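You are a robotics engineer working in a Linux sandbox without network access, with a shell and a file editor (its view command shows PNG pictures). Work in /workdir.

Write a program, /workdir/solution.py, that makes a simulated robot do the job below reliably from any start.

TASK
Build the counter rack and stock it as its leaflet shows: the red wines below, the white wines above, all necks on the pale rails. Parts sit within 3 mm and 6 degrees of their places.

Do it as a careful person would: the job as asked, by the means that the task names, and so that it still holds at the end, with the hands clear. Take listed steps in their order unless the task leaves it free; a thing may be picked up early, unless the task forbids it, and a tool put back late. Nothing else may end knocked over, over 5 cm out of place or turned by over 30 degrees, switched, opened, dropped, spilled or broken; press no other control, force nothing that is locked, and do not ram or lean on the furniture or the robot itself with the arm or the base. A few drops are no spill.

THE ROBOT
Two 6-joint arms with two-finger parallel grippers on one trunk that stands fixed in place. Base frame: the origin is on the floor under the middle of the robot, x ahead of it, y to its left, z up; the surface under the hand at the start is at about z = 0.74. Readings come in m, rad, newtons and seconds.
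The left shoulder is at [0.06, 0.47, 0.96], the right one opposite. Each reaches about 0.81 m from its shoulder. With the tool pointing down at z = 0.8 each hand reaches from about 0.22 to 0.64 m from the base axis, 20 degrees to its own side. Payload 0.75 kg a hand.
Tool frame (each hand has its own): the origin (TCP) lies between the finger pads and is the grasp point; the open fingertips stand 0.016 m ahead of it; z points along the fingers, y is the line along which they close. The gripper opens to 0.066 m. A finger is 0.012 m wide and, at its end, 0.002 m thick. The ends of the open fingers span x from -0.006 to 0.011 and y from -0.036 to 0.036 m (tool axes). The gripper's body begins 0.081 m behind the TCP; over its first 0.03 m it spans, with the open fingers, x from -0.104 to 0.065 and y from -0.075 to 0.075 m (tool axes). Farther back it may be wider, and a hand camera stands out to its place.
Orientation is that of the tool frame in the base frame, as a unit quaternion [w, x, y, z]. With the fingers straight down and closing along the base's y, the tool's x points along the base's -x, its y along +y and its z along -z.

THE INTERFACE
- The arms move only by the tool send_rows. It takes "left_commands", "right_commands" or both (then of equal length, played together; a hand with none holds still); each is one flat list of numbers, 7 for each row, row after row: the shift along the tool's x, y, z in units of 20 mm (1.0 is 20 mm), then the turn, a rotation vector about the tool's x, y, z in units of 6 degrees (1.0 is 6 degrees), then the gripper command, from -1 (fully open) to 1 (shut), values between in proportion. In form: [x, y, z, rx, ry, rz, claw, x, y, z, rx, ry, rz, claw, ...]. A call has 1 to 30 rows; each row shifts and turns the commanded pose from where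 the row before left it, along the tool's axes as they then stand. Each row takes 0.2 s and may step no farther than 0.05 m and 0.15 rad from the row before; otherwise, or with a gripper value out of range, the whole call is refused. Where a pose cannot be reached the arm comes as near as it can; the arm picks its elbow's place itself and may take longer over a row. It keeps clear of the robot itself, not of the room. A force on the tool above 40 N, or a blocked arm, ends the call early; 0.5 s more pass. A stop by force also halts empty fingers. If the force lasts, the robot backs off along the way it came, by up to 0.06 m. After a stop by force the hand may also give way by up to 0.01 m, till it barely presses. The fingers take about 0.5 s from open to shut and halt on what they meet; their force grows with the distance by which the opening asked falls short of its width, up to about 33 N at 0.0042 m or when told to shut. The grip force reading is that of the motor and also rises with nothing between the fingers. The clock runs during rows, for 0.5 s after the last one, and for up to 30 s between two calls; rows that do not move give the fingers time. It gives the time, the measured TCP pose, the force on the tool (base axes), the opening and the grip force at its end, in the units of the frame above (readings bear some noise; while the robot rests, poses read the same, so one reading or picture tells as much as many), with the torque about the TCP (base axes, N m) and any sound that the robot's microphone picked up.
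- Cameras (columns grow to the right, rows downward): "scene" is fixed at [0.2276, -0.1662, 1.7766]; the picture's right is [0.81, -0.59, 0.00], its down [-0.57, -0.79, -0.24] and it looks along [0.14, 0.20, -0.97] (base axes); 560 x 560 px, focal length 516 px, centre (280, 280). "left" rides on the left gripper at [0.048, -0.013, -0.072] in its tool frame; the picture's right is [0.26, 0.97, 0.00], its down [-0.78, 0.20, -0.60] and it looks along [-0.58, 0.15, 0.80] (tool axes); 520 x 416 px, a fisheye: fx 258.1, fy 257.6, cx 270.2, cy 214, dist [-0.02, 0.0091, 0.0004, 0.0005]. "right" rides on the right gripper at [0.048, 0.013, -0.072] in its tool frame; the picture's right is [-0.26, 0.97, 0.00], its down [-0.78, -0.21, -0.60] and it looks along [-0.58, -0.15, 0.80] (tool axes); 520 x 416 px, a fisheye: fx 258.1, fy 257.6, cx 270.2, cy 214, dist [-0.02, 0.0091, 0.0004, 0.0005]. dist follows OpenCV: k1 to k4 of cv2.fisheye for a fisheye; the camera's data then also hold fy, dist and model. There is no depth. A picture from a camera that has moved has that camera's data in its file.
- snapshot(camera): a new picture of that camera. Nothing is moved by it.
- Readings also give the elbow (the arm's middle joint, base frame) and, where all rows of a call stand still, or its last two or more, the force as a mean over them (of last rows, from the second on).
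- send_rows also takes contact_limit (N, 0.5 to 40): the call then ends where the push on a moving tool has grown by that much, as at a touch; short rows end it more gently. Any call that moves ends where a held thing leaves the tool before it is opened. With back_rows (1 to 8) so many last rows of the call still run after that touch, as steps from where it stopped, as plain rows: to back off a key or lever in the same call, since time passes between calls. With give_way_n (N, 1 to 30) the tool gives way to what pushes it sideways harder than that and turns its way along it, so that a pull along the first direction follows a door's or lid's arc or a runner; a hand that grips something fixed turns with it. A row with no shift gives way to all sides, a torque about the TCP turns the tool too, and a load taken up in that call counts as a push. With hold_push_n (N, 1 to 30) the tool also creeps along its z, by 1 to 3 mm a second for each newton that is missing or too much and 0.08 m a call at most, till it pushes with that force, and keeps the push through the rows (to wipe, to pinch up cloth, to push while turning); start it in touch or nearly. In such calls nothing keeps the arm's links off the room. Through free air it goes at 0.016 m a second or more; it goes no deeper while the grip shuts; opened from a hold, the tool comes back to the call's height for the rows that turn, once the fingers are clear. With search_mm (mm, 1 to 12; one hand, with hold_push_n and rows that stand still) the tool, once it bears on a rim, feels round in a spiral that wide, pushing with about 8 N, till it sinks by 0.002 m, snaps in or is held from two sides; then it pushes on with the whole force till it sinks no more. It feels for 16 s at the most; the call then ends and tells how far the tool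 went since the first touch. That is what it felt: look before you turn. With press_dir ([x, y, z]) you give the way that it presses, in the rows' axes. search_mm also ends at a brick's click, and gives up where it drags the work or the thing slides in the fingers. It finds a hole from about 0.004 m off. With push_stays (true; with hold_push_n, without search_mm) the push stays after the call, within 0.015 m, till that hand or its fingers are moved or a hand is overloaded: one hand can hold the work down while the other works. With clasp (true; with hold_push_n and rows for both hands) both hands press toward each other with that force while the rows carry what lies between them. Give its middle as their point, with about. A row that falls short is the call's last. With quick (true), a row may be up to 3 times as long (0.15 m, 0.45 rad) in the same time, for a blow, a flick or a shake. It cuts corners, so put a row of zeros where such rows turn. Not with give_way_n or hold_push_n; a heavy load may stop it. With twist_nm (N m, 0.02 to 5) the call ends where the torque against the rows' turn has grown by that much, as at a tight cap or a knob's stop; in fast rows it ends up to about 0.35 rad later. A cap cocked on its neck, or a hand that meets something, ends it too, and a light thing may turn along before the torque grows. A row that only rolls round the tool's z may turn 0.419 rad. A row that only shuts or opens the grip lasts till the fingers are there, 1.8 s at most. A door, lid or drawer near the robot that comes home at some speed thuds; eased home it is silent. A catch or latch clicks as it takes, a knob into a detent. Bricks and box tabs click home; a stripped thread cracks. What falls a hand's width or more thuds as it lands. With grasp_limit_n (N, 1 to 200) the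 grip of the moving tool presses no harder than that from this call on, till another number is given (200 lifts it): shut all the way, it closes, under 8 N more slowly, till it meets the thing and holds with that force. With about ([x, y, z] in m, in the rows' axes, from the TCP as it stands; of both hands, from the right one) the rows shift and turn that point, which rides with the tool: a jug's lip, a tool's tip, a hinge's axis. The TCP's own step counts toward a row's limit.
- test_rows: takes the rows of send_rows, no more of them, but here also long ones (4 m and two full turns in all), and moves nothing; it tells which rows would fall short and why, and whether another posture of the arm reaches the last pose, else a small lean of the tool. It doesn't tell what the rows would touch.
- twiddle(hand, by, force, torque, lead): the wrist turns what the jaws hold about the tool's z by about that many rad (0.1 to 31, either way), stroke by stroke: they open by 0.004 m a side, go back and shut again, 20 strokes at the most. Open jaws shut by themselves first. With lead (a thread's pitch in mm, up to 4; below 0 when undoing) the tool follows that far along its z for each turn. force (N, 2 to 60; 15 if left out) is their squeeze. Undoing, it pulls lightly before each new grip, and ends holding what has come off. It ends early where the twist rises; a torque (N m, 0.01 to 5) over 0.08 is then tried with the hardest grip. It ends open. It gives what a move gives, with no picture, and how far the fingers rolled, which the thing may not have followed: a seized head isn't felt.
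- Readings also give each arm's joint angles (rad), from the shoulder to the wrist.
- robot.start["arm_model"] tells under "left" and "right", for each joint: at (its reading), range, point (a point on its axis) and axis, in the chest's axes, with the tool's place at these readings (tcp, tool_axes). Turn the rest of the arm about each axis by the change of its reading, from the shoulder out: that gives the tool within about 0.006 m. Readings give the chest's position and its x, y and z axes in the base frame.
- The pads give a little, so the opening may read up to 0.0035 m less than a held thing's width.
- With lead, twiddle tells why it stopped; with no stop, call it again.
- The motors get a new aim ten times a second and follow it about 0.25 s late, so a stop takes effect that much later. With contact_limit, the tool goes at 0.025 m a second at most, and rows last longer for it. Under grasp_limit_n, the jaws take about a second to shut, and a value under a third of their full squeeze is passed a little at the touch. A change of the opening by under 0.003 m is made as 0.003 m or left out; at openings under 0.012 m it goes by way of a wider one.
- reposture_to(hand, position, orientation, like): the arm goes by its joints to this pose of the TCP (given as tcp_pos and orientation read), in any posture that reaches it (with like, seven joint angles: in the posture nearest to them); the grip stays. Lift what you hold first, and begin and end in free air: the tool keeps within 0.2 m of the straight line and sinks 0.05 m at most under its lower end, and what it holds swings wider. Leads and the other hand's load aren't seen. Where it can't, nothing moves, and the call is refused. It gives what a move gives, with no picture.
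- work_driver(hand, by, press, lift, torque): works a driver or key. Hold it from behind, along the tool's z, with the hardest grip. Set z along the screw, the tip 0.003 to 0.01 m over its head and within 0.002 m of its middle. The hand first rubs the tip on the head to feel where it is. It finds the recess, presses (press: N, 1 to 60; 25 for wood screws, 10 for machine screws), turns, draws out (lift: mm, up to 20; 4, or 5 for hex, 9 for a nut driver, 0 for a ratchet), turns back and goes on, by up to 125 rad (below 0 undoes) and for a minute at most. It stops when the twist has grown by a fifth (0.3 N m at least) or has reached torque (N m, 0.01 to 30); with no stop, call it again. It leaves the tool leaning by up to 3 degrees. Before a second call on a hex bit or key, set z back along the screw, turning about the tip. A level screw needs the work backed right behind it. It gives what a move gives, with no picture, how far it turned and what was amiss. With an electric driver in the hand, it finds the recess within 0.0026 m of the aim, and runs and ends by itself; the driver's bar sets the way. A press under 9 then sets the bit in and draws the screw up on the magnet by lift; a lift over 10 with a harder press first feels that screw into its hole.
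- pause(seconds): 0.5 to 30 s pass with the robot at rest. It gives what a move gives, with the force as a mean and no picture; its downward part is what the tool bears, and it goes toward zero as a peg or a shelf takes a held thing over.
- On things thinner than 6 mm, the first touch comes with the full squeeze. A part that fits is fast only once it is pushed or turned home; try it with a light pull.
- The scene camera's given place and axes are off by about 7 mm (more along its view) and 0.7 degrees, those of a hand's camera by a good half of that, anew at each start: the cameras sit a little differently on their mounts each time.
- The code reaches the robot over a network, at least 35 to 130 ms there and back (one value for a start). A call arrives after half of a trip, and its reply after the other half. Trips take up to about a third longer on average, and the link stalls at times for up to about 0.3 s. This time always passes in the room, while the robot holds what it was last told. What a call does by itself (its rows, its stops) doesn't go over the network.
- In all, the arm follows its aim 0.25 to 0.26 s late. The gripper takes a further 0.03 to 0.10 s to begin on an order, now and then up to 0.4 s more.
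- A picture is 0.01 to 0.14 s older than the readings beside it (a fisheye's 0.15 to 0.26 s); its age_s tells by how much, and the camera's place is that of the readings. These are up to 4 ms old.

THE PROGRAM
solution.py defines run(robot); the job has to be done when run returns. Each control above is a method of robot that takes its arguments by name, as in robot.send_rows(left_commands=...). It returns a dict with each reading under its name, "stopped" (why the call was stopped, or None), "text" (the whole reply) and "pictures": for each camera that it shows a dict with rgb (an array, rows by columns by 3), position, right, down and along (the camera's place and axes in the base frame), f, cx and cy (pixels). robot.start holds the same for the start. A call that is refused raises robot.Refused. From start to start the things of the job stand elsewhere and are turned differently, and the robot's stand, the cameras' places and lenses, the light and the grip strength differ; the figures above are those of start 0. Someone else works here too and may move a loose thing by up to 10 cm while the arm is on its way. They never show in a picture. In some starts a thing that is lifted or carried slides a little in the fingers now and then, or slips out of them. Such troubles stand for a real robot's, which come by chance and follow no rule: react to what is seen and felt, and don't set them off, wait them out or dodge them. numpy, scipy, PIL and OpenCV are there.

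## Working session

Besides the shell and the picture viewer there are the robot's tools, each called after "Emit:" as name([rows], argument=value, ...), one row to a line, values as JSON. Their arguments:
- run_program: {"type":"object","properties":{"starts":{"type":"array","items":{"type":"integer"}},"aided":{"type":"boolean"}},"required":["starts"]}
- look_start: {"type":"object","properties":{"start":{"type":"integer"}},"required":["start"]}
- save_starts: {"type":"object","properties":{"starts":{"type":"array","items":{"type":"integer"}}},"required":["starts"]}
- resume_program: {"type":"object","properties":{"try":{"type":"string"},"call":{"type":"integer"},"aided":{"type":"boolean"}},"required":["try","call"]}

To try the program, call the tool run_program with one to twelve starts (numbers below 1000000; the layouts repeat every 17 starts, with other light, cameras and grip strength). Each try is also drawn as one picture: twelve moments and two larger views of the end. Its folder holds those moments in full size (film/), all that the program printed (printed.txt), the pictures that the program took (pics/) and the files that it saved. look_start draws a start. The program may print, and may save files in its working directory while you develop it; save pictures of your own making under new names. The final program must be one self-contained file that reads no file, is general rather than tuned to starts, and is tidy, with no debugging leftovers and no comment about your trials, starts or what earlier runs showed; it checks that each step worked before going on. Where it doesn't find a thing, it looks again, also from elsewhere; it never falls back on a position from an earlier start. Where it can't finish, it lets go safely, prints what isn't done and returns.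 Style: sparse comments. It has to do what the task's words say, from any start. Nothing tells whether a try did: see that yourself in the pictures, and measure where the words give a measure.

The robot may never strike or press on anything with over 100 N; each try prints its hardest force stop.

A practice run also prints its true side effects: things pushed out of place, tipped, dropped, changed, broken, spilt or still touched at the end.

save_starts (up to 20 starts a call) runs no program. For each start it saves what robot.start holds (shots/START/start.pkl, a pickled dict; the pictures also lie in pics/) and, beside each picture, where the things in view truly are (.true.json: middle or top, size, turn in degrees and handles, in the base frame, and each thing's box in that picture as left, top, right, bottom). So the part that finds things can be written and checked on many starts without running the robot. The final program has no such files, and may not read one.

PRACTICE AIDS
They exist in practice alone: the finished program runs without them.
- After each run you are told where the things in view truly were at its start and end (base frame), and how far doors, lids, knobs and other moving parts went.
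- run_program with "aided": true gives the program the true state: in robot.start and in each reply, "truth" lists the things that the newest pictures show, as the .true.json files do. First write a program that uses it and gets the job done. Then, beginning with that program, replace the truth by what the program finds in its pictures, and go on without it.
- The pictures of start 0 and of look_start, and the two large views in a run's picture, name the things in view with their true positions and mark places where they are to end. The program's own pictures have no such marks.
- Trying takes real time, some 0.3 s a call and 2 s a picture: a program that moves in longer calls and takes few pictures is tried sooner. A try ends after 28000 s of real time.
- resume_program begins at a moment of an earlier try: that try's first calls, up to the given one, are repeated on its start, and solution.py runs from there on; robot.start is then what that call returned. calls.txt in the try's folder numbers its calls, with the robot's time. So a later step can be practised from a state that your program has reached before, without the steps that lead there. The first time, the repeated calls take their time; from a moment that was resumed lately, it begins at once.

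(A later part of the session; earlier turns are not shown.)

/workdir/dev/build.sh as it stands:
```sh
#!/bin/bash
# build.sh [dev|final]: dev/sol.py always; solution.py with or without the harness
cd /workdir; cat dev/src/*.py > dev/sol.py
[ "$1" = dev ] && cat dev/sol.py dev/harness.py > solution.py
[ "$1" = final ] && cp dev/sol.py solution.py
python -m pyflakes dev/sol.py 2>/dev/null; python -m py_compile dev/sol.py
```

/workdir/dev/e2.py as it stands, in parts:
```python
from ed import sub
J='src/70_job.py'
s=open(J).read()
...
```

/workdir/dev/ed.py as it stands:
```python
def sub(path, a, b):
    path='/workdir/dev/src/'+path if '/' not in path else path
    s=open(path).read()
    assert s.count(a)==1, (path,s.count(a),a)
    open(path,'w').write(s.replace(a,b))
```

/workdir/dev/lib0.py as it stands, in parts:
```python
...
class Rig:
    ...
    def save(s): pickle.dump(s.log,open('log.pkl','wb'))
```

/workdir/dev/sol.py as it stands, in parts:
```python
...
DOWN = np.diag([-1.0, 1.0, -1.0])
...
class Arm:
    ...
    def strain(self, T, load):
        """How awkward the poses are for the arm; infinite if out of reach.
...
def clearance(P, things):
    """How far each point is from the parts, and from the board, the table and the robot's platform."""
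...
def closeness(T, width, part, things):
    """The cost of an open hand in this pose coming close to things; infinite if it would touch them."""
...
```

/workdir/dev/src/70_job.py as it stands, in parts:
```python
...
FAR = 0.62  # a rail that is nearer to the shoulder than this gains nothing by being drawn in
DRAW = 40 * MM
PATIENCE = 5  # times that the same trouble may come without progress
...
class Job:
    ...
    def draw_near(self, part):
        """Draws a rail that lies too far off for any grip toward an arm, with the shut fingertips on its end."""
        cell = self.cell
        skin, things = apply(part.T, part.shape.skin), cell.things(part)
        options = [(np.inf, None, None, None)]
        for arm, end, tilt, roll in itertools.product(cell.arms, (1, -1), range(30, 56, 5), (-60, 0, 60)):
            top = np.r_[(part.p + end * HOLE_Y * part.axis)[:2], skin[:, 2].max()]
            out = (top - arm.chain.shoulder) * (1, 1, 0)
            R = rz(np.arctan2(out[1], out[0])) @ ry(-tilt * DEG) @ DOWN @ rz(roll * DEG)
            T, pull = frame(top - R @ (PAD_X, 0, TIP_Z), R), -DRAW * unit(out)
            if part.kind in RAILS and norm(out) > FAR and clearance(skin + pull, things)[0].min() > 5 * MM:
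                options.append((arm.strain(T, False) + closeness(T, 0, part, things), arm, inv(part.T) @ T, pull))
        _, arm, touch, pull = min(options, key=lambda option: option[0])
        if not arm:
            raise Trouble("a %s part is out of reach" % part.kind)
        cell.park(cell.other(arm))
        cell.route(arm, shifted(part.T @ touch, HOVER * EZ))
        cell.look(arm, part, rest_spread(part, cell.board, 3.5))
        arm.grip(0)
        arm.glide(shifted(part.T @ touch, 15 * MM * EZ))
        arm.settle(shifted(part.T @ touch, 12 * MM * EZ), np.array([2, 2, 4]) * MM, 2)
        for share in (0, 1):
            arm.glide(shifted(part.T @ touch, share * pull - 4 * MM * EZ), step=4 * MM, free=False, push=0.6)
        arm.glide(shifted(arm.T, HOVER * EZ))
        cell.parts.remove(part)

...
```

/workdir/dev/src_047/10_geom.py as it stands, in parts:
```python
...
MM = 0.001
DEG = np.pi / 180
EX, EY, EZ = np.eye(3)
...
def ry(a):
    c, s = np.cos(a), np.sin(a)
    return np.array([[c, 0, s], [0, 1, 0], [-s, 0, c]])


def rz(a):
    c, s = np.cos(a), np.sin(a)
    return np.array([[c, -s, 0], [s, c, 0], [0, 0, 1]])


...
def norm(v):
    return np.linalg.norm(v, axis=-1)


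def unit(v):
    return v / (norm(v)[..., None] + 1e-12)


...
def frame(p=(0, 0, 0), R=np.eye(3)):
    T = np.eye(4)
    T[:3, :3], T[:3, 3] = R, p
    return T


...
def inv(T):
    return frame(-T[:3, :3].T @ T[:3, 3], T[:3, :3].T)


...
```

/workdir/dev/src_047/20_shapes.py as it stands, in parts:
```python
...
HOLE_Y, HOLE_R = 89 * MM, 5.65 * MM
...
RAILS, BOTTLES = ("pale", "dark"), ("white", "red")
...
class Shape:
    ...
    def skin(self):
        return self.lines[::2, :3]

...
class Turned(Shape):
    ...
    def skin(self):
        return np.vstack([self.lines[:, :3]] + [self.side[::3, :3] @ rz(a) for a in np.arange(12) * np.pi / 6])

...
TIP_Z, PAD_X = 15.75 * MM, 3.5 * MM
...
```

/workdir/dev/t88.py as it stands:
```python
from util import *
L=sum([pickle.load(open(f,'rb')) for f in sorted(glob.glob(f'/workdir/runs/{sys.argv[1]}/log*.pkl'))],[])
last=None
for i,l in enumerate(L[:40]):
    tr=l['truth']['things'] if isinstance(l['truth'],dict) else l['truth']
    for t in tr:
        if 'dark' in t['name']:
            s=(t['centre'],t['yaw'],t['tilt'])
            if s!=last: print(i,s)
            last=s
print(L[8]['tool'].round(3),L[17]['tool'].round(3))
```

```bash
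cd /workdir/dev; sed -i 's/L\[:40\]/L/; /^print(L\[8\]/d; s/if s!=last: print/if s!=last and t["centre"][2]<0.79: print/' t88.py; for r in 049 050; do python t88.py ${r}_start312; grep -A6 "grip 0.0 -> 0.0" ../runs/${r}_start312/trace.txt | cut -c1-120; grep "SURVEY\|TAKE\|TROUBLE" ../runs/${r}_start312/trace.txt | cut -c1-80; done
```

```text
0 ([0.681, -0.043, 0.754], 97.0, 0)
9 ([0.659, -0.048, 0.751], 99.0, 90)
19 ([0.669, -0.051, 0.775], 93.0, 110)
 536.7 grip 0.0 -> 0.0
 538.7    follow 6 miss [0.8 -2.1 -0.4] [-4 -2 7 4 -8 1] F [0 0 3] w 0.0
 539.7    follow 1 miss [-1.5 -0.5 -2.5] [0 1 2 2 6 0] F [-11 -5 4] w 0.0
 540.7    follow 1 miss [-0.2 0.8 0.6] [0 0 -2 9 2 -13] F [-6 -3 3] w 0.0
 540.7   settled [-0.2 0.4 -0.4]
 542.3    follow 4 miss [2.5 -0.6 5.6] [-2 -9 6 -2 -12 -2] F [-12 -7 8] w 0.0
 545.5    follow 11 miss [-2.1 1.0 -5.7] [4 9 0 -13 -2 14] F [17 9 -8] w 0.0
 498.2 SURVEY 9 re[445 -26 797] re[445 46 796] wh[443 -235 775] wh[442 -323 776]
 590.3 SURVEY 8 re[445 -26 796] re[445 46 796] wh[443 -235 776] wh[442 -323 776]
 590.3 TAKE dark right cost 23.4 [0.686 -0.038 0.751] -> [0.429 0.106 0.906] gri
 654.2 TAKE dark left cost 1.4 [0.415 -0.024 0.907] -> [0.504 0.010 0.849] grip 
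 701.7 TAKE white right cost 3.6 [0.442 -0.323 0.776] -> [0.444 0.046 0.869] gri
 743.3 TAKE white right cost 2.1 [0.442 -0.234 0.776] -> [0.444 -0.026 0.869] gr
 823.2 SURVEY 8 re[446 -25 796] re[446 45 796] wh[445 -26 869] wh[445 47 869] pa
0 ([0.64, 0.028, 0.76], 95.0, 18)
28 ([0.682, -0.043, 0.754], 94.0, 0)
 395.4 SURVEY 10 re[445 -26 797] re[445 46 796] wh[443 -235 775] wh[442 -323 776
 395.4 TAKE pale right cost 1.6 [0.611 -0.115 0.764] -> [0.388 0.010 0.849] grip
 462.1 TAKE dark left cost 12.7 [0.666 0.039 0.760] -> [0.504 0.011 0.849] grip 
 474.9 TROUBLE the dark part is not where it should be
 524.1 SURVEY 10 re[445 -26 796] re[444 46 796] wh[443 -235 775] wh[442 -323 776
 524.1 TAKE dark right cost 24.3 [0.709 -0.033 0.754] -> [0.503 0.010 0.849] gri
 580.5 TAKE white right cost 3.7 [0.442 -0.323 0.776] -> [0.445 0.046 0.869] gri
 624.2 TAKE white right cost 2.1 [0.442 -0.234 0.776] -> [0.444 -0.026 0.869] gr
 711.5 SURVEY 10 re[446 -25 796] re[446 46 796] wh[444 -25 869] wh[445 46 869] p
```

```bash
cd /workdir/dev; cat > e3.py <<'E'
from ed import sub
sub('70_job.py','''        for arm, end, tilt, roll in itertools.product(cell.arms, (1, -1), range(30, 56, 5), (-60, 0, 60)):
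            top = np.r_[(part.p + end * HOLE_Y * part.axis)[:2], skin[:, 2].max()]
            out = (top - arm.chain.shoulder) * (1, 1, 0)
            R = rz(np.arctan2(out[1], out[0])) @ ry(-tilt * DEG) @ DOWN @ rz(roll * DEG)
            T, pull = frame(top - R @ (PAD_X, 0, TIP_Z), R), -DRAW * unit(out)
            if part.kind in RAILS and norm(out) > FAR and clearance(skin + pull, things)[0].min() > 5 * MM:
                options.append((arm.strain(T, False) + closeness(T, 0, part, things), arm, inv(part.T) @ T, pull))
''','''        for arm, end, inward in itertools.product(cell.arms, (part.axis, -part.axis), (0.6, 0)):
            top = np.r_[(part.p + HOLE_Y * end)[:2], skin[:, 2].max()]
            out = (top - arm.chain.shoulder) * (1, 1, 0)
            # A pull across the rail would tip it over.
            pull = DRAW * unit(end * (1, 1, 0) - inward * unit(out))
            around, below = clearance(skin + pull + 3 * MM * EZ, things)
            if part.kind not in RAILS or norm(out) < FAR or around.min() < 5 * MM or below.min() <= 0:
                continue
            for tilt, roll in itertools.product(range(30, 56, 5), (-60, 0, 60)):
                R = rz(np.arctan2(out[1], out[0])) @ ry(-tilt * DEG) @ DOWN @ rz(roll * DEG)
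                T = frame(top - R @ (PAD_X, 0, TIP_Z), R)
                cost = arm.strain(T, False) + closeness(T, 0, part, things) - inward
                options.append((cost, arm, inv(part.T) @ T, pull))
''')
sub('70_job.py','DRAW = 40 * MM','DRAW = 60 * MM')
sub('70_job.py','share * pull - 4 * MM * EZ','share * pull - 2 * MM * EZ')
E
python e3.py; cd ..; dev/build.sh dev; grep -n "def unit" -A2 dev/src/10_geom.py; grep -n "def distance" -A5 dev/src/20_shapes.py | head -20
```

```text
42:def unit(v):
43-    return v / (norm(v)[..., None] + 1e-12)
44-
69:    def distance(self, P):
70-        return box_distance(P, self.half)
71-
72-    def edges(self, eye):
73-        return self.lines
74-
--
97:    def distance(self, P):
98-        notch = self.notch[0] - np.hypot(np.abs(P[..., 1]) - NOTCH_Y, P[..., 2] - self.notch[1])
99-        return np.maximum(box_distance(P, self.half), notch)
100-
101-
102-class Turned(Shape):
--
134:    def distance(self, P):
135-        return np.minimum(rod_distance(P, POST_R, POST_HALF), rod_distance(P, PIN_R, PIN_END))
136-
137-
138-class Bottle(Turned):
139-    """Neck toward +z. Bright glass looks wider by its halo."""
```

Emit:
resume_program(try="047_start312", call=299, aided=true)

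```text
start 312: the program ran to its end; ended at 783 s after 178 calls; force stops 0; side effects: none; picture: runs/051_start312/film.png
truly, at the start (base frame, m): brass rack post middle [0.537, 0.329, 0.785], turned -44.0 degrees; brass rack post middle [0.286, -0.002, 0.775], turned -156.0 degrees; brass rack post middle [0.37, -0.14, 0.785], turned 24.0 degrees; brass rack post middle [0.637, -0.166, 0.775], turned 108.0 degrees; pale neck rail middle [0.584, -0.125, 0.764], turned -90.0 degrees; dark body rail middle [0.64, 0.028, 0.76], turned 95.0 degrees; sealed red quarter bottle middle [0.415, 0.245, 0.775], turned 90.0 degrees; sealed red quarter bottle middle [0.415, 0.333, 0.775], turned 90.0 degrees; sealed white quarter bottle middle [0.415, -0.245, 0.775], turned 90.0 degrees; sealed white quarter bottle middle [0.415, -0.333, 0.775], turned 90.0 degrees; bottle rack base middle [0.419, 0.0, 0.77], turned -90.0 degrees; counter rack work board middle [0.459, 0.0, 0.751], turned -90.0 degrees; counter rack leaflet middle [0.815, -0.09, 0.873], turned -97.0 degrees
truly, at the end (base frame, m): brass rack post middle [0.361, 0.09, 0.812], turned -83.0 degrees; brass rack post middle [0.476, 0.089, 0.812], turned 133.0 degrees; brass rack post middle [0.361, -0.089, 0.812], turned -14.0 degrees; brass rack post middle [0.477, -0.089, 0.812], turned 171.0 degrees; pale neck rail middle [0.362, 0.001, 0.849], turned -90.0 degrees; dark body rail middle [0.477, 0.001, 0.849], turned 90.0 degrees; sealed red quarter bottle middle [0.417, 0.036, 0.796], turned 90.0 degrees; sealed red quarter bottle middle [0.418, -0.036, 0.796], turned 90.0 degrees; sealed white quarter bottle middle [0.416, -0.035, 0.869], turned 90.0 degrees; sealed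 white quarter bottle middle [0.417, 0.037, 0.869], turned 90.0 degrees; chocolate carton middle [0.384, 0.745, 0.75], turned -90.0 degrees; sealed tea tin middle [0.504, 0.745, 0.751], turned -90.0 degrees
not done, still to be set: post, post
sim 783 s, real 536 s, looks 70, troubles 0
```

Emit:
resume_program(try="047_start312", call=311, aided=true)

```text
start 312: the program ran to its end; ended at 820 s after 182 calls; force stops 0; side effects: none; picture: runs/052_start312/film.png
truly, at the start (base frame, m): brass rack post middle [0.537, 0.329, 0.785], turned -44.0 degrees; brass rack post middle [0.286, -0.002, 0.775], turned -156.0 degrees; brass rack post middle [0.37, -0.14, 0.785], turned 24.0 degrees; brass rack post middle [0.637, -0.166, 0.775], turned 108.0 degrees; pale neck rail middle [0.584, -0.125, 0.764], turned -90.0 degrees; dark body rail middle [0.64, 0.028, 0.76], turned 95.0 degrees; sealed red quarter bottle middle [0.415, 0.245, 0.775], turned 90.0 degrees; sealed red quarter bottle middle [0.415, 0.333, 0.775], turned 90.0 degrees; sealed white quarter bottle middle [0.415, -0.245, 0.775], turned 90.0 degrees; sealed white quarter bottle middle [0.415, -0.333, 0.775], turned 90.0 degrees; bottle rack base middle [0.419, 0.0, 0.77], turned -90.0 degrees; counter rack work board middle [0.459, 0.0, 0.751], turned -90.0 degrees; counter rack leaflet middle [0.815, -0.09, 0.873], turned -97.0 degrees
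truly, at the end (base frame, m): brass rack post middle [0.362, 0.09, 0.812], turned -83.0 degrees; brass rack post middle [0.476, 0.09, 0.812], turned 133.0 degrees; brass rack post middle [0.361, -0.089, 0.812], turned -14.0 degrees; brass rack post middle [0.477, -0.089, 0.812], turned 171.0 degrees; pale neck rail middle [0.361, 0.001, 0.849], turned -90.0 degrees; dark body rail middle [0.476, 0.001, 0.849], turned 90.0 degrees; sealed red quarter bottle middle [0.417, 0.036, 0.796], turned 90.0 degrees; sealed red quarter bottle middle [0.418, -0.036, 0.796], turned 90.0 degrees; sealed white quarter bottle middle [0.418, -0.035, 0.869], turned 90.0 degrees; sealed white quarter bottle middle [0.417, 0.037, 0.869], turned 90.0 degrees; chocolate carton middle [0.384, 0.745, 0.75], turned -90.0 degrees; sealed tea tin middle [0.504, 0.745, 0.751], turned -90.0 degrees
not done, still to be set: post, post
sim 820 s, real 529 s, looks 71, troubles 0
```

```bash
cd /workdir/dev; for r in 051 052; do python t88.py ${r}_start312; grep -A6 "grip 0.0 -> 0.0" ../runs/${r}_start312/trace.txt | cut -c1-120; grep "SURVEY\|TAKE\|TROUBLE" ../runs/${r}_start312/trace.txt | cut -c1-80; done; grep -n "def draw_near" -A34 src/70_job.py; ls ../runs | tail -3
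```

```text
0 ([0.681, -0.043, 0.754], 97.0, 0)
9 ([0.672, -0.091, 0.754], 89.0, 0)
 537.6 grip 0.0 -> 0.0
 539.6    follow 6 miss [-0.7 -1.6 -3.6] [-1 3 5 -1 -2 0] F [-3 -2 3] w 0.0
 539.6   settled [-0.7 -1.6 -0.6]
 541.3    follow 4 miss [2.8 0.0 5.1] [-1 -1 -13 -5 7 6] F [-18 -9 10] w 0.0
 545.3    follow 16 miss [0.4 3.7 3.7] [5 -3 -3 4 -2 -6] F [18 8 -4] w 0.0
 547.5    follow 7 miss [0.6 -1.1 1.2] [-3 -2 -1 8 2 -10] F [0 0 -8] w 0.0
 553.3    follow 24 miss [-0.2 -0.8 0.6] [-1 -2 0 -2 -3 3] F [7 -6 2] w 0.0
 499.2 SURVEY 9 re[445 -26 797] re[445 46 796] wh[443 -235 775] wh[443 -323 776]
 590.0 SURVEY 9 re[445 -26 796] re[445 46 796] wh[443 -235 776] wh[442 -323 776]
 590.0 TAKE dark right cost 9.2 [0.699 -0.081 0.754] -> [0.504 0.010 0.849] grip
 673.1 TAKE white right cost 3.9 [0.444 -0.322 0.776] -> [0.443 0.046 0.869] gri
 710.6 TAKE white right cost 2.2 [0.442 -0.234 0.776] -> [0.444 -0.026 0.869] gr
 783.0 SURVEY 9 re[446 -25 796] re[446 46 796] wh[444 -25 869] wh[444 47 869] pa
0 ([0.681, -0.043, 0.754], 97.0, 0)
9 ([0.67, -0.094, 0.754], 90.0, 0)
 572.9 grip 0.0 -> 0.0
 574.8    follow 5 miss [0.6 -0.9 -1.9] [-2 7 -10 6 8 -5] F [4 3 3] w 0.0
 574.8   settled [0.6 -0.9 1.1]
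 576.4    follow 4 miss [0.7 -2.3 1.1] [-3 -3 2 -6 3 7] F [-16 -7 11] w 0.0
 580.2    follow 15 miss [-0.0 0.9 3.9] [2 -7 -0 -7 6 6] F [18 7 -6] w 0.0
 582.4    follow 7 miss [-0.3 -2.4 1.0] [-3 -6 9 1 -3 -4] F [-0 -1 -8] w 0.0
 588.3    follow 24 miss [-0.6 -2.8 3.3] [-5 1 -12 -5 6 -3] F [7 -7 2] w 0.0
 534.6 SURVEY 9 re[438 -26 797] re[438 46 797] wh[436 -235 776] wh[435 -323 776]
 624.7 SURVEY 9 re[438 -26 796] re[437 46 796] wh[436 -235 775] wh[435 -323 776]
 624.7 TAKE dark right cost 8.9 [0.690 -0.084 0.754] -> [0.496 0.010 0.849] grip
 695.8 TAKE white right cost 4.1 [0.436 -0.322 0.776] -> [0.437 0.046 0.869] gri
 745.4 TAKE white right cost 2.1 [0.435 -0.234 0.776] -> [0.437 -0.026 0.869] gr
 819.8 SURVEY 9 re[439 -25 796] re[439 46 796] wh[438 -25 869] wh[437 47 869] pa
243:    def draw_near(self, part):
244-        """Draws a rail that lies too far off for any grip toward an arm, with the shut fingertips on its end."""
245-        cell = self.cell
246-        skin, things = apply(part.T, part.shape.skin), cell.things(part)
247-        options = [(np.inf, None, None, None)]
248-        for arm, end, inward in itertools.product(cell.arms, (part.axis, -part.axis), (0.6, 0)):
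249-            top = np.r_[(part.p + HOLE_Y * end)[:2], skin[:, 2].max()]
250-            out = (top - arm.chain.shoulder) * (1, 1, 0)
251-            # A pull across the rail would tip it over.
252-            pull = DRAW * unit(end * (1, 1, 0) - inward * unit(out))
253-            around, below = clearance(skin + pull + 3 * MM * EZ, things)
254-            if part.kind not in RAILS or norm(out) < FAR or around.min() < 5 * MM or below.min() <= 0:
255-                continue
256-            for tilt, roll in itertools.product(range(30, 56, 5), (-60, 0, 60)):
257-                R = rz(np.arctan2(out[1], out[0])) @ ry(-tilt * DEG) @ DOWN @ rz(roll * DEG)
258-                T = frame(top - R @ (PAD_X, 0, TIP_Z), R)
259-                cost = arm.strain(T, False) + closeness(T, 0, part, things) - inward
260-                options.append((cost, arm, inv(part.T) @ T, pull))
261-        _, arm, touch, pull = min(options, key=lambda option: option[0])
262-        if not arm:
263-            raise Trouble("a %s part is out of reach" % part.kind)
264-        cell.park(cell.other(arm))
265-        cell.route(arm, shifted(part.T @ touch, HOVER * EZ))
266-        cell.look(arm, part, rest_spread(part, cell.board, 3.5))
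267-        arm.grip(0)
268-        arm.glide(shifted(part.T @ touch, 15 * MM * EZ))
269-        arm.settle(shifted(part.T @ touch, 12 * MM * EZ), np.array([2, 2, 4]) * MM, 2)
270-        for share in (0, 1):
271-            arm.glide(shifted(part.T @ touch, share * pull - 2 * MM * EZ), step=4 * MM, free=False, push=0.6)
272-        arm.glide(shifted(arm.T, HOVER * EZ))
273-        cell.parts.remove(part)
274-
275-    def put(self, move, slot=None):
276-        """Sets the held part into the slot, or lays it down where the move ends."""
277-        cell, arm, part = self.cell, move.arm, move.part
050_start312
051_start312
052_start312
```

```bash
cd /workdir; dev/build.sh final; awk 'length>120{print FILENAME": "FNR}' solution.py; grep -n "truth\|open(\|pickle\|HARNESS\|imwrite\|\.save(" solution.py; grep -n "^import\|^from" solution.py; grep -c "" solution.py; cp solution.py dev/final_053.py
```

```text
2:import itertools
4:import cv2
5:import numpy as np
6:from scipy.spatial.transform import Rotation
2235
```

Emit:
run_program(starts=[324,325,326,327,328,329,330,331,332,333,334,335])

```text
start 324: the program ran to its end; ended at 781 s after 574 calls; force stops 0; side effects: none; picture: runs/053_start324/film.png
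truly, at the start (base frame, m): brass rack post middle [0.494, 0.045, 0.785], turned -85.0 degrees; brass rack post middle [0.525, -0.128, 0.785], turned 118.0 degrees; brass rack post middle [0.391, 0.293, 0.775], turned -27.0 degrees; brass rack post middle [0.386, -0.287, 0.785], turned 99.0 degrees; pale neck rail middle [0.658, -0.201, 0.751], turned -96.0 degrees; dark body rail middle [0.56, 0.118, 0.764], turned -96.0 degrees; sealed red quarter bottle middle [0.415, 0.145, 0.775], turned 90.0 degrees; sealed red quarter bottle middle [0.415, 0.233, 0.775], turned 90.0 degrees; sealed white quarter bottle middle [0.415, -0.345, 0.775], turned 90.0 degrees; sealed white quarter bottle middle [0.415, -0.433, 0.775], turned 90.0 degrees; bottle rack base middle [0.419, -0.1, 0.77], turned -90.0 degrees; counter rack work board middle [0.459, -0.1, 0.751], turned -90.0 degrees
truly, at the end (base frame, m): brass rack post middle [0.477, -0.012, 0.812], turned -76.0 degrees; brass rack post middle [0.362, -0.19, 0.812], turned -170.0 degrees; brass rack post middle [0.362, -0.012, 0.812], turned 37.0 degrees; brass rack post middle [0.477, -0.19, 0.812], turned -132.0 degrees; pale neck rail middle [0.362, -0.101, 0.849], turned -90.0 degrees; dark body rail middle [0.477, -0.101, 0.849], turned -90.0 degrees; sealed red quarter bottle middle [0.417, -0.065, 0.796], turned 90.0 degrees; sealed red quarter bottle middle [0.418, -0.137, 0.796], turned 90.0 degrees; sealed white quarter bottle middle [0.418, -0.137, 0.869], turned 90.0 degrees; sealed white quarter bottle middle [0.418, -0.065, 0.869], turned 90.0 degrees; chocolate carton middle [0.384, 0.645, 0.75], turned -90.0 degrees; sealed tea tin middle [0.504, 0.645, 0.751], turned -90.0 degrees
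the rack is built and stocked

start 325: the program ran to its end; ended at 584 s after 460 calls; force stops 0; side effects: none; picture: runs/053_start325/film.png
truly, at the start (base frame, m): brass rack post middle [0.265, -0.104, 0.785], turned -17.0 degrees; brass rack post middle [0.36, -0.295, 0.785], turned -77.0 degrees; brass rack post middle [0.569, -0.088, 0.785], turned 31.0 degrees; brass rack post middle [0.501, -0.481, 0.785], turned -153.0 degrees; pale neck rail middle [0.562, -0.327, 0.764], turned 95.0 degrees; dark body rail middle [0.534, -0.025, 0.764], turned -90.0 degrees; sealed red quarter bottle middle [0.365, 0.095, 0.775], turned 90.0 degrees; sealed red quarter bottle middle [0.365, 0.183, 0.775], turned 90.0 degrees; sealed white quarter bottle middle [0.365, -0.395, 0.775], turned 90.0 degrees; sealed white quarter bottle middle [0.365, -0.483, 0.775], turned 90.0 degrees; bottle rack base middle [0.369, -0.15, 0.77], turned -90.0 degrees; counter rack work board middle [0.409, -0.15, 0.751], turned -90.0 degrees; counter rack leaflet middle [0.77, -0.05, 0.873], turned -105.0 degrees
truly, at the end (base frame, m): brass rack post middle [0.312, -0.061, 0.812], turned -117.0 degrees; brass rack post middle [0.427, -0.061, 0.812], turned 87.0 degrees; brass rack post middle [0.427, -0.239, 0.812], turned -79.0 degrees; pale neck rail middle [0.311, -0.15, 0.849], turned 90.0 degrees; dark body rail middle [0.427, -0.151, 0.849], turned -90.0 degrees; sealed red quarter bottle middle [0.367, -0.186, 0.796], turned 90.0 degrees; sealed red quarter bottle middle [0.367, -0.114, 0.796], turned 90.0 degrees; sealed white quarter bottle middle [0.368, -0.186, 0.869], turned 90.0 degrees; sealed white quarter bottle middle [0.367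, -0.114, 0.869], turned 90.0 degrees; chocolate carton middle [0.334, 0.595, 0.75], turned -90.0 degrees; sealed tea tin middle [0.454, 0.595, 0.751], turned -90.0 degrees
the rack is built and stocked

start 326: the program ran to its end; ended at 681 s after 531 calls; force stops 0; side effects: none; picture: runs/053_start326/film.png
truly, at the start (base frame, m): brass rack post middle [0.598, 0.184, 0.785], turned 130.0 degrees; brass rack post middle [0.586, -0.413, 0.785], turned -38.0 degrees; brass rack post middle [0.361, -0.187, 0.785], turned -8.0 degrees; brass rack post middle [0.351, -0.044, 0.785], turned -156.0 degrees; pale neck rail middle [0.634, -0.225, 0.764], turned -90.0 degrees; dark body rail middle [0.634, 0.025, 0.764], turned -90.0 degrees; sealed red quarter bottle middle [0.465, 0.145, 0.775], turned 90.0 degrees; sealed red quarter bottle middle [0.465, 0.233, 0.775], turned 90.0 degrees; sealed white quarter bottle middle [0.465, -0.345, 0.775], turned 90.0 degrees; sealed white quarter bottle middle [0.465, -0.433, 0.775], turned 90.0 degrees; bottle rack base middle [0.469, -0.1, 0.77], turned -90.0 degrees; counter rack work board middle [0.509, -0.1, 0.751], turned -90.0 degrees
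truly, at the end (base frame, m): brass rack post middle [0.412, -0.011, 0.812], turned 99.0 degrees; brass rack post middle [0.527, -0.189, 0.812], turned 26.0 degrees; brass rack post middle [0.412, -0.189, 0.812], turned -12.0 degrees; brass rack post middle [0.527, -0.012, 0.812], turned -89.0 degrees; pale neck rail middle [0.412, -0.1, 0.849], turned -90.0 degrees; dark body rail middle [0.528, -0.1, 0.849], turned -90.0 degrees; sealed red quarter bottle middle [0.469, -0.064, 0.796], turned 90.0 degrees; sealed red quarter bottle middle [0.467, -0.136, 0.796], turned 90.0 degrees; sealed white quarter bottle middle [0.467, -0.136, 0.869], turned 90.0 degrees; sealed white quarter bottle middle [0.468, -0.064, 0.869], turned 90.0 degrees; chocolate carton middle [0.434, 0.645, 0.75], turned -90.0 degrees; sealed tea tin middle [0.554, 0.645, 0.751], turned -90.0 degrees
the rack is built and stocked

start 327: the program ran to its end; ended at 598 s after 429 calls; force stops 0; side effects: none; picture: runs/053_start327/film.png
truly, at the start (base frame, m): brass rack post middle [0.287, 0.014, 0.775], turned 54.0 degrees; brass rack post middle [0.471, 0.095, 0.785], turned 12.0 degrees; brass rack post middle [0.401, 0.132, 0.785], turned -89.0 degrees; brass rack post middle [0.514, -0.217, 0.785], turned 41.0 degrees; pale neck rail middle [0.568, -0.26, 0.764], turned 93.0 degrees; dark body rail middle [0.601, 0.149, 0.764], turned 108.0 degrees; sealed red quarter bottle middle [0.415, 0.195, 0.775], turned 90.0 degrees; sealed red quarter bottle middle [0.415, 0.283, 0.775], turned 90.0 degrees; sealed white quarter bottle middle [0.415, -0.295, 0.775], turned 90.0 degrees; sealed white quarter bottle middle [0.415, -0.383, 0.775], turned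 90.0 degrees; bottle rack base middle [0.419, -0.05, 0.77], turned -90.0 degrees; counter rack work board middle [0.459, -0.05, 0.751], turned -90.0 degrees; counter rack leaflet middle [0.788, -0.115, 0.873], turned -84.0 degrees
truly, at the end (base frame, m): brass rack post middle [0.476, -0.14, 0.812], turned -60.0 degrees; brass rack post middle [0.477, 0.038, 0.812], turned 36.0 degrees; brass rack post middle [0.362, 0.038, 0.812], turned -113.0 degrees; brass rack post middle [0.362, -0.14, 0.812], turned 22.0 degrees; pale neck rail middle [0.362, -0.051, 0.849], turned 90.0 degrees; dark body rail middle [0.477, -0.051, 0.849], turned 90.0 degrees; sealed red quarter bottle middle [0.417, -0.087, 0.796], turned 90.0 degrees; sealed red quarter bottle middle [0.417, -0.015, 0.796], turned 90.0 degrees; sealed white quarter bottle middle [0.417, -0.087, 0.869], turned 90.0 degrees; sealed white quarter bottle middle [0.416, -0.015, 0.869], turned 90.0 degrees; chocolate carton middle [0.384, 0.695, 0.75], turned -90.0 degrees; sealed tea tin middle [0.504, 0.695, 0.751], turned -90.0 degrees
the rack is built and stocked

start 328: the program ran to its end; ended at 606 s after 422 calls; force stops 0; side effects: none; picture: runs/053_start328/film.png
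truly, at the start (base frame, m): brass rack post middle [0.386, 0.321, 0.749], turned 173.0 degrees; brass rack post middle [0.499, -0.061, 0.785], turned -108.0 degrees; brass rack post middle [0.476, 0.047, 0.785], turned 136.0 degrees; brass rack post middle [0.433, -0.265, 0.785], turned -105.0 degrees; pale neck rail middle [0.56, -0.198, 0.764], turned -112.0 degrees; dark body rail middle [0.532, 0.188, 0.764], turned 75.0 degrees; sealed red quarter bottle middle [0.365, 0.145, 0.775], turned 90.0 degrees; sealed red quarter bottle middle [0.365, 0.233, 0.775], turned 90.0 degrees; sealed white quarter bottle middle [0.365, -0.345, 0.775], turned 90.0 degrees; sealed white quarter bottle middle [0.365, -0.433, 0.775], turned 90.0 degrees; bottle rack base middle [0.369, -0.1, 0.77], turned -90.0 degrees; counter rack work board middle [0.409, -0.1, 0.751], turned -90.0 degrees
truly, at the end (base frame, m): brass rack post middle [0.312, -0.011, 0.812], turned -104.0 degrees; brass rack post middle [0.427, -0.189, 0.812], turned -37.0 degrees; brass rack post middle [0.427, -0.011, 0.812], turned 104.0 degrees; brass rack post middle [0.312, -0.189, 0.812], turned -104.0 degrees; pale neck rail middle [0.312, -0.1, 0.849], turned -90.0 degrees; dark body rail middle [0.427, -0.1, 0.849], turned 90.0 degrees; sealed red quarter bottle middle [0.368, -0.136, 0.796], turned 90.0 degrees; sealed red quarter bottle middle [0.367, -0.064, 0.796], turned 90.0 degrees; sealed white quarter bottle middle [0.367, -0.136, 0.869], turned 90.0 degrees; sealed white quarter bottle middle [0.368, -0.064, 0.869], turned 90.0 degrees; chocolate carton middle [0.334, 0.645, 0.75], turned -90.0 degrees; sealed tea tin middle [0.454, 0.645, 0.751], turned -90.0 degrees
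the rack is built and stocked

start 329: the program ran to its end; ended at 724 s after 590 calls; force stops 0; side effects: none; picture: runs/053_start329/film.png
truly, at the start (base frame, m): brass rack post middle [0.537, 0.329, 0.785], turned -44.0 degrees; brass rack post middle [0.286, -0.002, 0.775], turned -156.0 degrees; brass rack post middle [0.37, -0.14, 0.785], turned 24.0 degrees; brass rack post middle [0.637, -0.166, 0.775], turned 108.0 degrees; pale neck rail middle [0.584, -0.125, 0.764], turned -90.0 degrees; dark body rail middle [0.64, 0.028, 0.76], turned 95.0 degrees; sealed red quarter bottle middle [0.415, 0.245, 0.775], turned 90.0 degrees; sealed red quarter bottle middle [0.415, 0.333, 0.775], turned 90.0 degrees; sealed white quarter bottle middle [0.415, -0.245, 0.775], turned 90.0 degrees; sealed white quarter bottle middle [0.415, -0.333, 0.775], turned 90.0 degrees; bottle rack base middle [0.419, 0.0, 0.77], turned -90.0 degrees; counter rack work board middle [0.459, 0.0, 0.751], turned -90.0 degrees
truly, at the end (base frame, m): brass rack post middle [0.477, 0.089, 0.812], turned -96.0 degrees; brass rack post middle [0.362, 0.089, 0.812], turned -36.0 degrees; brass rack post middle [0.477, -0.088, 0.812], turned 173.0 degrees; pale neck rail middle [0.362, 0.001, 0.849], turned -90.0 degrees; dark body rail middle [0.477, 0.001, 0.849], turned 90.0 degrees; sealed red quarter bottle middle [0.417, 0.036, 0.796], turned 90.0 degrees; sealed red quarter bottle middle [0.417, -0.036, 0.796], turned 90.0 degrees; sealed white quarter bottle middle [0.417, -0.035, 0.869], turned 90.0 degrees; sealed white quarter bottle middle [0.418, 0.037, 0.869], turned 90.0 degrees; chocolate carton middle [0.384, 0.745, 0.75],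 turned -90.0 degrees; sealed tea tin middle [0.504, 0.745, 0.751], turned -90.0 degrees
the rack is built and stocked

start 330: the program ran to its end; ended at 683 s after 522 calls; force stops 0; side effects: none; picture: runs/053_start330/film.png
truly, at the start (base frame, m): brass rack post middle [0.27, -0.07, 0.785], turned -159.0 degrees; brass rack post middle [0.5, -0.279, 0.785], turned -174.0 degrees; brass rack post middle [0.266, -0.169, 0.785], turned 2.0 degrees; brass rack post middle [0.49, -0.026, 0.785], turned 12.0 degrees; pale neck rail middle [0.582, -0.354, 0.763], turned -65.0 degrees; dark body rail middle [0.581, -0.042, 0.762], turned 100.0 degrees; sealed red quarter bottle middle [0.365, 0.095, 0.775], turned 90.0 degrees; sealed red quarter bottle middle [0.365, 0.183, 0.775], turned 90.0 degrees; sealed white quarter bottle middle [0.365, -0.395, 0.775], turned 90.0 degrees; sealed white quarter bottle middle [0.365, -0.483, 0.775], turned 90.0 degrees; bottle rack base middle [0.369, -0.15, 0.77], turned -90.0 degrees; counter rack work board middle [0.409, -0.15, 0.751], turned -90.0 degrees
truly, at the end (base frame, m): brass rack post middle [0.427, -0.239, 0.812], turned -110.0 degrees; brass rack post middle [0.312, -0.061, 0.812], turned -69.0 degrees; brass rack post middle [0.427, -0.061, 0.812], turned 69.0 degrees; pale neck rail middle [0.312, -0.15, 0.849], turned 90.0 degrees; dark body rail middle [0.427, -0.15, 0.849], turned 90.0 degrees; sealed red quarter bottle middle [0.367, -0.186, 0.796], turned 90.0 degrees; sealed red quarter bottle middle [0.367, -0.114, 0.796], turned 90.0 degrees; sealed white quarter bottle middle [0.367, -0.114, 0.869], turned 90.0 degrees; sealed white quarter bottle middle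 [0.367, -0.186, 0.869], turned 90.0 degrees; chocolate carton middle [0.334, 0.595, 0.75], turned -90.0 degrees; sealed tea tin middle [0.454, 0.595, 0.751], turned -90.0 degrees
the rack is built and stocked

start 331: the program ran to its end; ended at 636 s after 540 calls; force stops 0; side effects: none; picture: runs/053_start331/film.png
truly, at the start (base frame, m): brass rack post middle [0.598, 0.026, 0.752], turned -62.0 degrees; brass rack post middle [0.428, -0.399, 0.775], turned -103.0 degrees; brass rack post middle [0.533, -0.074, 0.785], turned -153.0 degrees; brass rack post middle [0.485, -0.142, 0.785], turned -171.0 degrees; pale neck rail middle [0.543, -0.228, 0.764], turned 86.0 degrees; dark body rail middle [0.55, 0.139, 0.764], turned 95.0 degrees; sealed red quarter bottle middle [0.365, 0.245, 0.775], turned 90.0 degrees; sealed red quarter bottle middle [0.365, 0.333, 0.775], turned 90.0 degrees; sealed white quarter bottle middle [0.365, -0.245, 0.775], turned 90.0 degrees; sealed white quarter bottle middle [0.365, -0.333, 0.775], turned 90.0 degrees; bottle rack base middle [0.369, 0.0, 0.77], turned -90.0 degrees; counter rack work board middle [0.409, 0.0, 0.751], turned -90.0 degrees; counter rack leaflet middle [0.738, 0.058, 0.873], turned -98.0 degrees
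truly, at the end (base frame, m): brass rack post middle [0.427, -0.089, 0.812], turned -132.0 degrees; brass rack post middle [0.312, -0.089, 0.812], turned -119.0 degrees; brass rack post middle [0.312, 0.089, 0.812], turned -97.0 degrees; brass rack post middle [0.427, 0.089, 0.812], turned 150.0 degrees; pale neck rail middle [0.312, 0.0, 0.849], turned 90.0 degrees; dark body rail middle [0.427, 0.0, 0.849], turned 90.0 degrees; sealed red quarter bottle middle [0.368, 0.036, 0.796], turned 90.0 degrees; sealed red quarter bottle middle [0.368, -0.036, 0.796], turned 90.0 degrees; sealed white quarter bottle middle [0.368, -0.036, 0.869], turned 90.0 degrees; sealed white quarter bottle middle [0.367, 0.036, 0.869], turned 90.0 degrees; chocolate carton middle [0.334, 0.745, 0.75], turned -90.0 degrees; sealed tea tin middle [0.454, 0.745, 0.751], turned -90.0 degrees
the rack is built and stocked

start 332: the program ran to its end; ended at 632 s after 483 calls; force stops 0; side effects: none; picture: runs/053_start332/film.png
truly, at the start (base frame, m): brass rack post middle [0.438, 0.137, 0.785], turned -108.0 degrees; brass rack post middle [0.47, -0.122, 0.785], turned 77.0 degrees; brass rack post middle [0.279, 0.082, 0.785], turned 129.0 degrees; brass rack post middle [0.498, -0.396, 0.785], turned 41.0 degrees; pale neck rail middle [0.534, -0.175, 0.764], turned -90.0 degrees; dark body rail middle [0.555, 0.062, 0.764], turned -70.0 degrees; sealed red quarter bottle middle [0.365, 0.195, 0.775], turned 90.0 degrees; sealed red quarter bottle middle [0.365, 0.283, 0.775], turned 90.0 degrees; sealed white quarter bottle middle [0.365, -0.295, 0.775], turned 90.0 degrees; sealed white quarter bottle middle [0.365, -0.383, 0.775], turned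 90.0 degrees; bottle rack base middle [0.369, -0.05, 0.77], turned -90.0 degrees; counter rack work board middle [0.409, -0.05, 0.751], turned -90.0 degrees
truly, at the end (base frame, m): brass rack post middle [0.312, 0.039, 0.812], turned -124.0 degrees; brass rack post middle [0.427, -0.139, 0.812], turned 120.0 degrees; pale neck rail middle [0.311, -0.05, 0.849], turned 90.0 degrees; dark body rail middle [0.427, -0.05, 0.849], turned -90.0 degrees; sealed red quarter bottle middle [0.368, -0.014, 0.796], turned 90.0 degrees; sealed red quarter bottle middle [0.367, -0.086, 0.796], turned 90.0 degrees; sealed white quarter bottle middle [0.367, -0.086, 0.869], turned 90.0 degrees; sealed white quarter bottle middle [0.367, -0.014, 0.869], turned 90.0 degrees; chocolate carton middle [0.334, 0.695, 0.75], turned -90.0 degrees; sealed tea tin middle [0.454, 0.695, 0.751], turned -90.0 degrees
the rack is built and stocked

start 333: the program ran to its end; ended at 787 s after 610 calls; force stops 0; side effects: none; picture: runs/053_start333/film.png
truly, at the start (base frame, m): brass rack post middle [0.38, 0.143, 0.785], turned -14.0 degrees; brass rack post middle [0.548, -0.083, 0.785], turned 86.0 degrees; brass rack post middle [0.564, 0.234, 0.785], turned -51.0 degrees; brass rack post middle [0.308, -0.065, 0.785], turned -21.0 degrees; pale neck rail middle [0.609, -0.216, 0.764], turned -55.0 degrees; dark body rail middle [0.593, 0.101, 0.764], turned -84.0 degrees; sealed red quarter bottle middle [0.415, 0.195, 0.775], turned 90.0 degrees; sealed red quarter bottle middle [0.415, 0.283, 0.775], turned 90.0 degrees; sealed white quarter bottle middle [0.415, -0.295, 0.775], turned 90.0 degrees; sealed white quarter bottle middle [0.415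, -0.383, 0.775], turned 90.0 degrees; bottle rack base middle [0.419, -0.05, 0.77], turned -90.0 degrees; counter rack work board middle [0.459, -0.05, 0.751], turned -90.0 degrees
truly, at the end (base frame, m): brass rack post middle [0.362, 0.039, 0.812], turned -30.0 degrees; brass rack post middle [0.476, -0.139, 0.812], turned 149.0 degrees; brass rack post middle [0.477, 0.039, 0.812], turned -60.0 degrees; brass rack post middle [0.361, -0.139, 0.812], turned -7.0 degrees; pale neck rail middle [0.362, -0.05, 0.849], turned 90.0 degrees; dark body rail middle [0.477, -0.05, 0.849], turned -90.0 degrees; sealed red quarter bottle middle [0.417, -0.086, 0.796], turned 90.0 degrees; sealed red quarter bottle middle [0.418, -0.014, 0.796], turned 90.0 degrees; sealed white quarter bottle middle [0.417, -0.086, 0.869], turned 90.0 degrees; sealed white quarter bottle middle [0.418, -0.014, 0.869], turned 90.0 degrees; chocolate carton middle [0.384, 0.695, 0.75], turned -90.0 degrees; sealed tea tin middle [0.504, 0.695, 0.751], turned -90.0 degrees
the rack is built and stocked

start 334: the program ran to its end; ended at 629 s after 462 calls; force stops 0; side effects: none; picture: runs/053_start334/film.png
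truly, at the start (base frame, m): brass rack post middle [0.359, -0.165, 0.785], turned 32.0 degrees; brass rack post middle [0.549, 0.017, 0.785], turned -39.0 degrees; brass rack post middle [0.431, 0.131, 0.785], turned -95.0 degrees; brass rack post middle [0.361, -0.42, 0.749], turned -10.0 degrees; pale neck rail middle [0.543, -0.183, 0.764], turned -120.0 degrees; dark body rail middle [0.546, 0.228, 0.764], turned 73.0 degrees; sealed red quarter bottle middle [0.365, 0.245, 0.775], turned 90.0 degrees; sealed red quarter bottle middle [0.365, 0.333, 0.775], turned 90.0 degrees; sealed white quarter bottle middle [0.365, -0.245, 0.775], turned 90.0 degrees; sealed white quarter bottle middle [0.365, -0.333, 0.775], turned 90.0 degrees; bottle rack base middle [0.369, 0.0, 0.77], turned -90.0 degrees; counter rack work board middle [0.409, 0.0, 0.751], turned -90.0 degrees
truly, at the end (base frame, m): brass rack post middle [0.312, -0.089, 0.812], turned 56.0 degrees; brass rack post middle [0.427, 0.089, 0.812], turned -87.0 degrees; brass rack post middle [0.312, 0.089, 0.812], turned -72.0 degrees; brass rack post middle [0.427, -0.089, 0.812], turned -62.0 degrees; pale neck rail middle [0.312, 0.0, 0.849], turned -90.0 degrees; dark body rail middle [0.427, 0.0, 0.849], turned 90.0 degrees; sealed red quarter bottle middle [0.367, 0.036, 0.796], turned 90.0 degrees; sealed red quarter bottle middle [0.367, -0.036, 0.796], turned 90.0 degrees; sealed white quarter bottle middle [0.368, -0.036, 0.869], turned 90.0 degrees; sealed white quarter bottle middle [0.367, 0.036, 0.869], turned 90.0 degrees; chocolate carton middle [0.334, 0.745, 0.75], turned -90.0 degrees; sealed tea tin middle [0.454, 0.745, 0.751], turned -90.0 degrees
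the rack is built and stocked

start 335: the program ran to its end; ended at 707 s after 559 calls; force stops 0; side effects: none; picture: runs/053_start335/film.png
truly, at the start (base frame, m): brass rack post middle [0.493, 0.134, 0.785], turned -129.0 degrees; brass rack post middle [0.421, -0.176, 0.785], turned 143.0 degrees; brass rack post middle [0.573, 0.14, 0.785], turned -174.0 degrees; brass rack post middle [0.26, 0.026, 0.785], turned -124.0 degrees; pale neck rail middle [0.534, -0.125, 0.764], turned -90.0 degrees; dark body rail middle [0.534, 0.125, 0.764], turned -90.0 degrees; sealed red quarter bottle middle [0.365, 0.245, 0.775], turned 90.0 degrees; sealed red quarter bottle middle [0.365, 0.333, 0.775], turned 90.0 degrees; sealed white quarter bottle middle [0.365, -0.245, 0.775], turned 90.0 degrees; sealed white quarter bottle middle [0.365, -0.333, 0.775], turned 90.0 degrees; bottle rack base middle [0.369, 0.0, 0.77], turned -90.0 degrees; counter rack work board middle [0.409, 0.0, 0.751], turned -90.0 degrees
truly, at the end (base frame, m): brass rack post middle [0.427, 0.089, 0.812], turned 169.0 degrees; brass rack post middle [0.427, -0.089, 0.812], turned 154.0 degrees; brass rack post middle [0.312, 0.089, 0.812], turned 19.0 degrees; pale neck rail middle [0.311, 0.0, 0.849], turned -90.0 degrees; dark body rail middle [0.427, 0.0, 0.849], turned -90.0 degrees; sealed red quarter bottle middle [0.367, 0.036, 0.796], turned 90.0 degrees; sealed red quarter bottle middle [0.367, -0.036, 0.796], turned 90.0 degrees; sealed white quarter bottle middle [0.367, -0.036, 0.869], turned 90.0 degrees; sealed white quarter bottle middle [0.367, 0.036, 0.869], turned 90.0 degrees; chocolate carton middle [0.334, 0.745, 0.75],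 turned -90.0 degrees; sealed tea tin middle [0.454, 0.745, 0.751], turned -90.0 degrees
the right arm was stopped: the held thing left the tool
the rack is built and stocked
```

```bash
cd /workdir; ls runs/053_start335/film; grep -v "send_rows$\|snapshot$" runs/053_start335/calls.txt | head; ls runs/053_start335/pics | tail -24 | grep png | tr '\n' ' '; python - <<'E'
import glob
from PIL import Image, ImageDraw
W=Image.new('RGB',(4*340,3*272))
for i,s in enumerate(range(324,336)):
    f=sorted(glob.glob(f'runs/053_start{s}/pics/*right.png'))[-4]
    im=Image.open(f).convert('RGB').resize((340,272)); ImageDraw.Draw(im).text((4,4),str(s),fill='yellow')
    W.paste(im,(i%4*340,i//4*272))
W.save('dev/ends053.png')
E
cmp solution.py runs/053_start335/solution.py && echo same
```

```text
00_0s.png
01_23s.png
02_48s.png
03_111s.png
04_139s.png
05_197s.png
06_247s.png
07_340s.png
08_415s.png
09_550s.png
10_645s.png
11_707s.png
578_right.png 580_right.png 583_right.png 586_left.png 589_left.png 591_left.png 593_left.png 596_right.png 598_right.png 600_right.png 602_right.png 604_scene.png same
```

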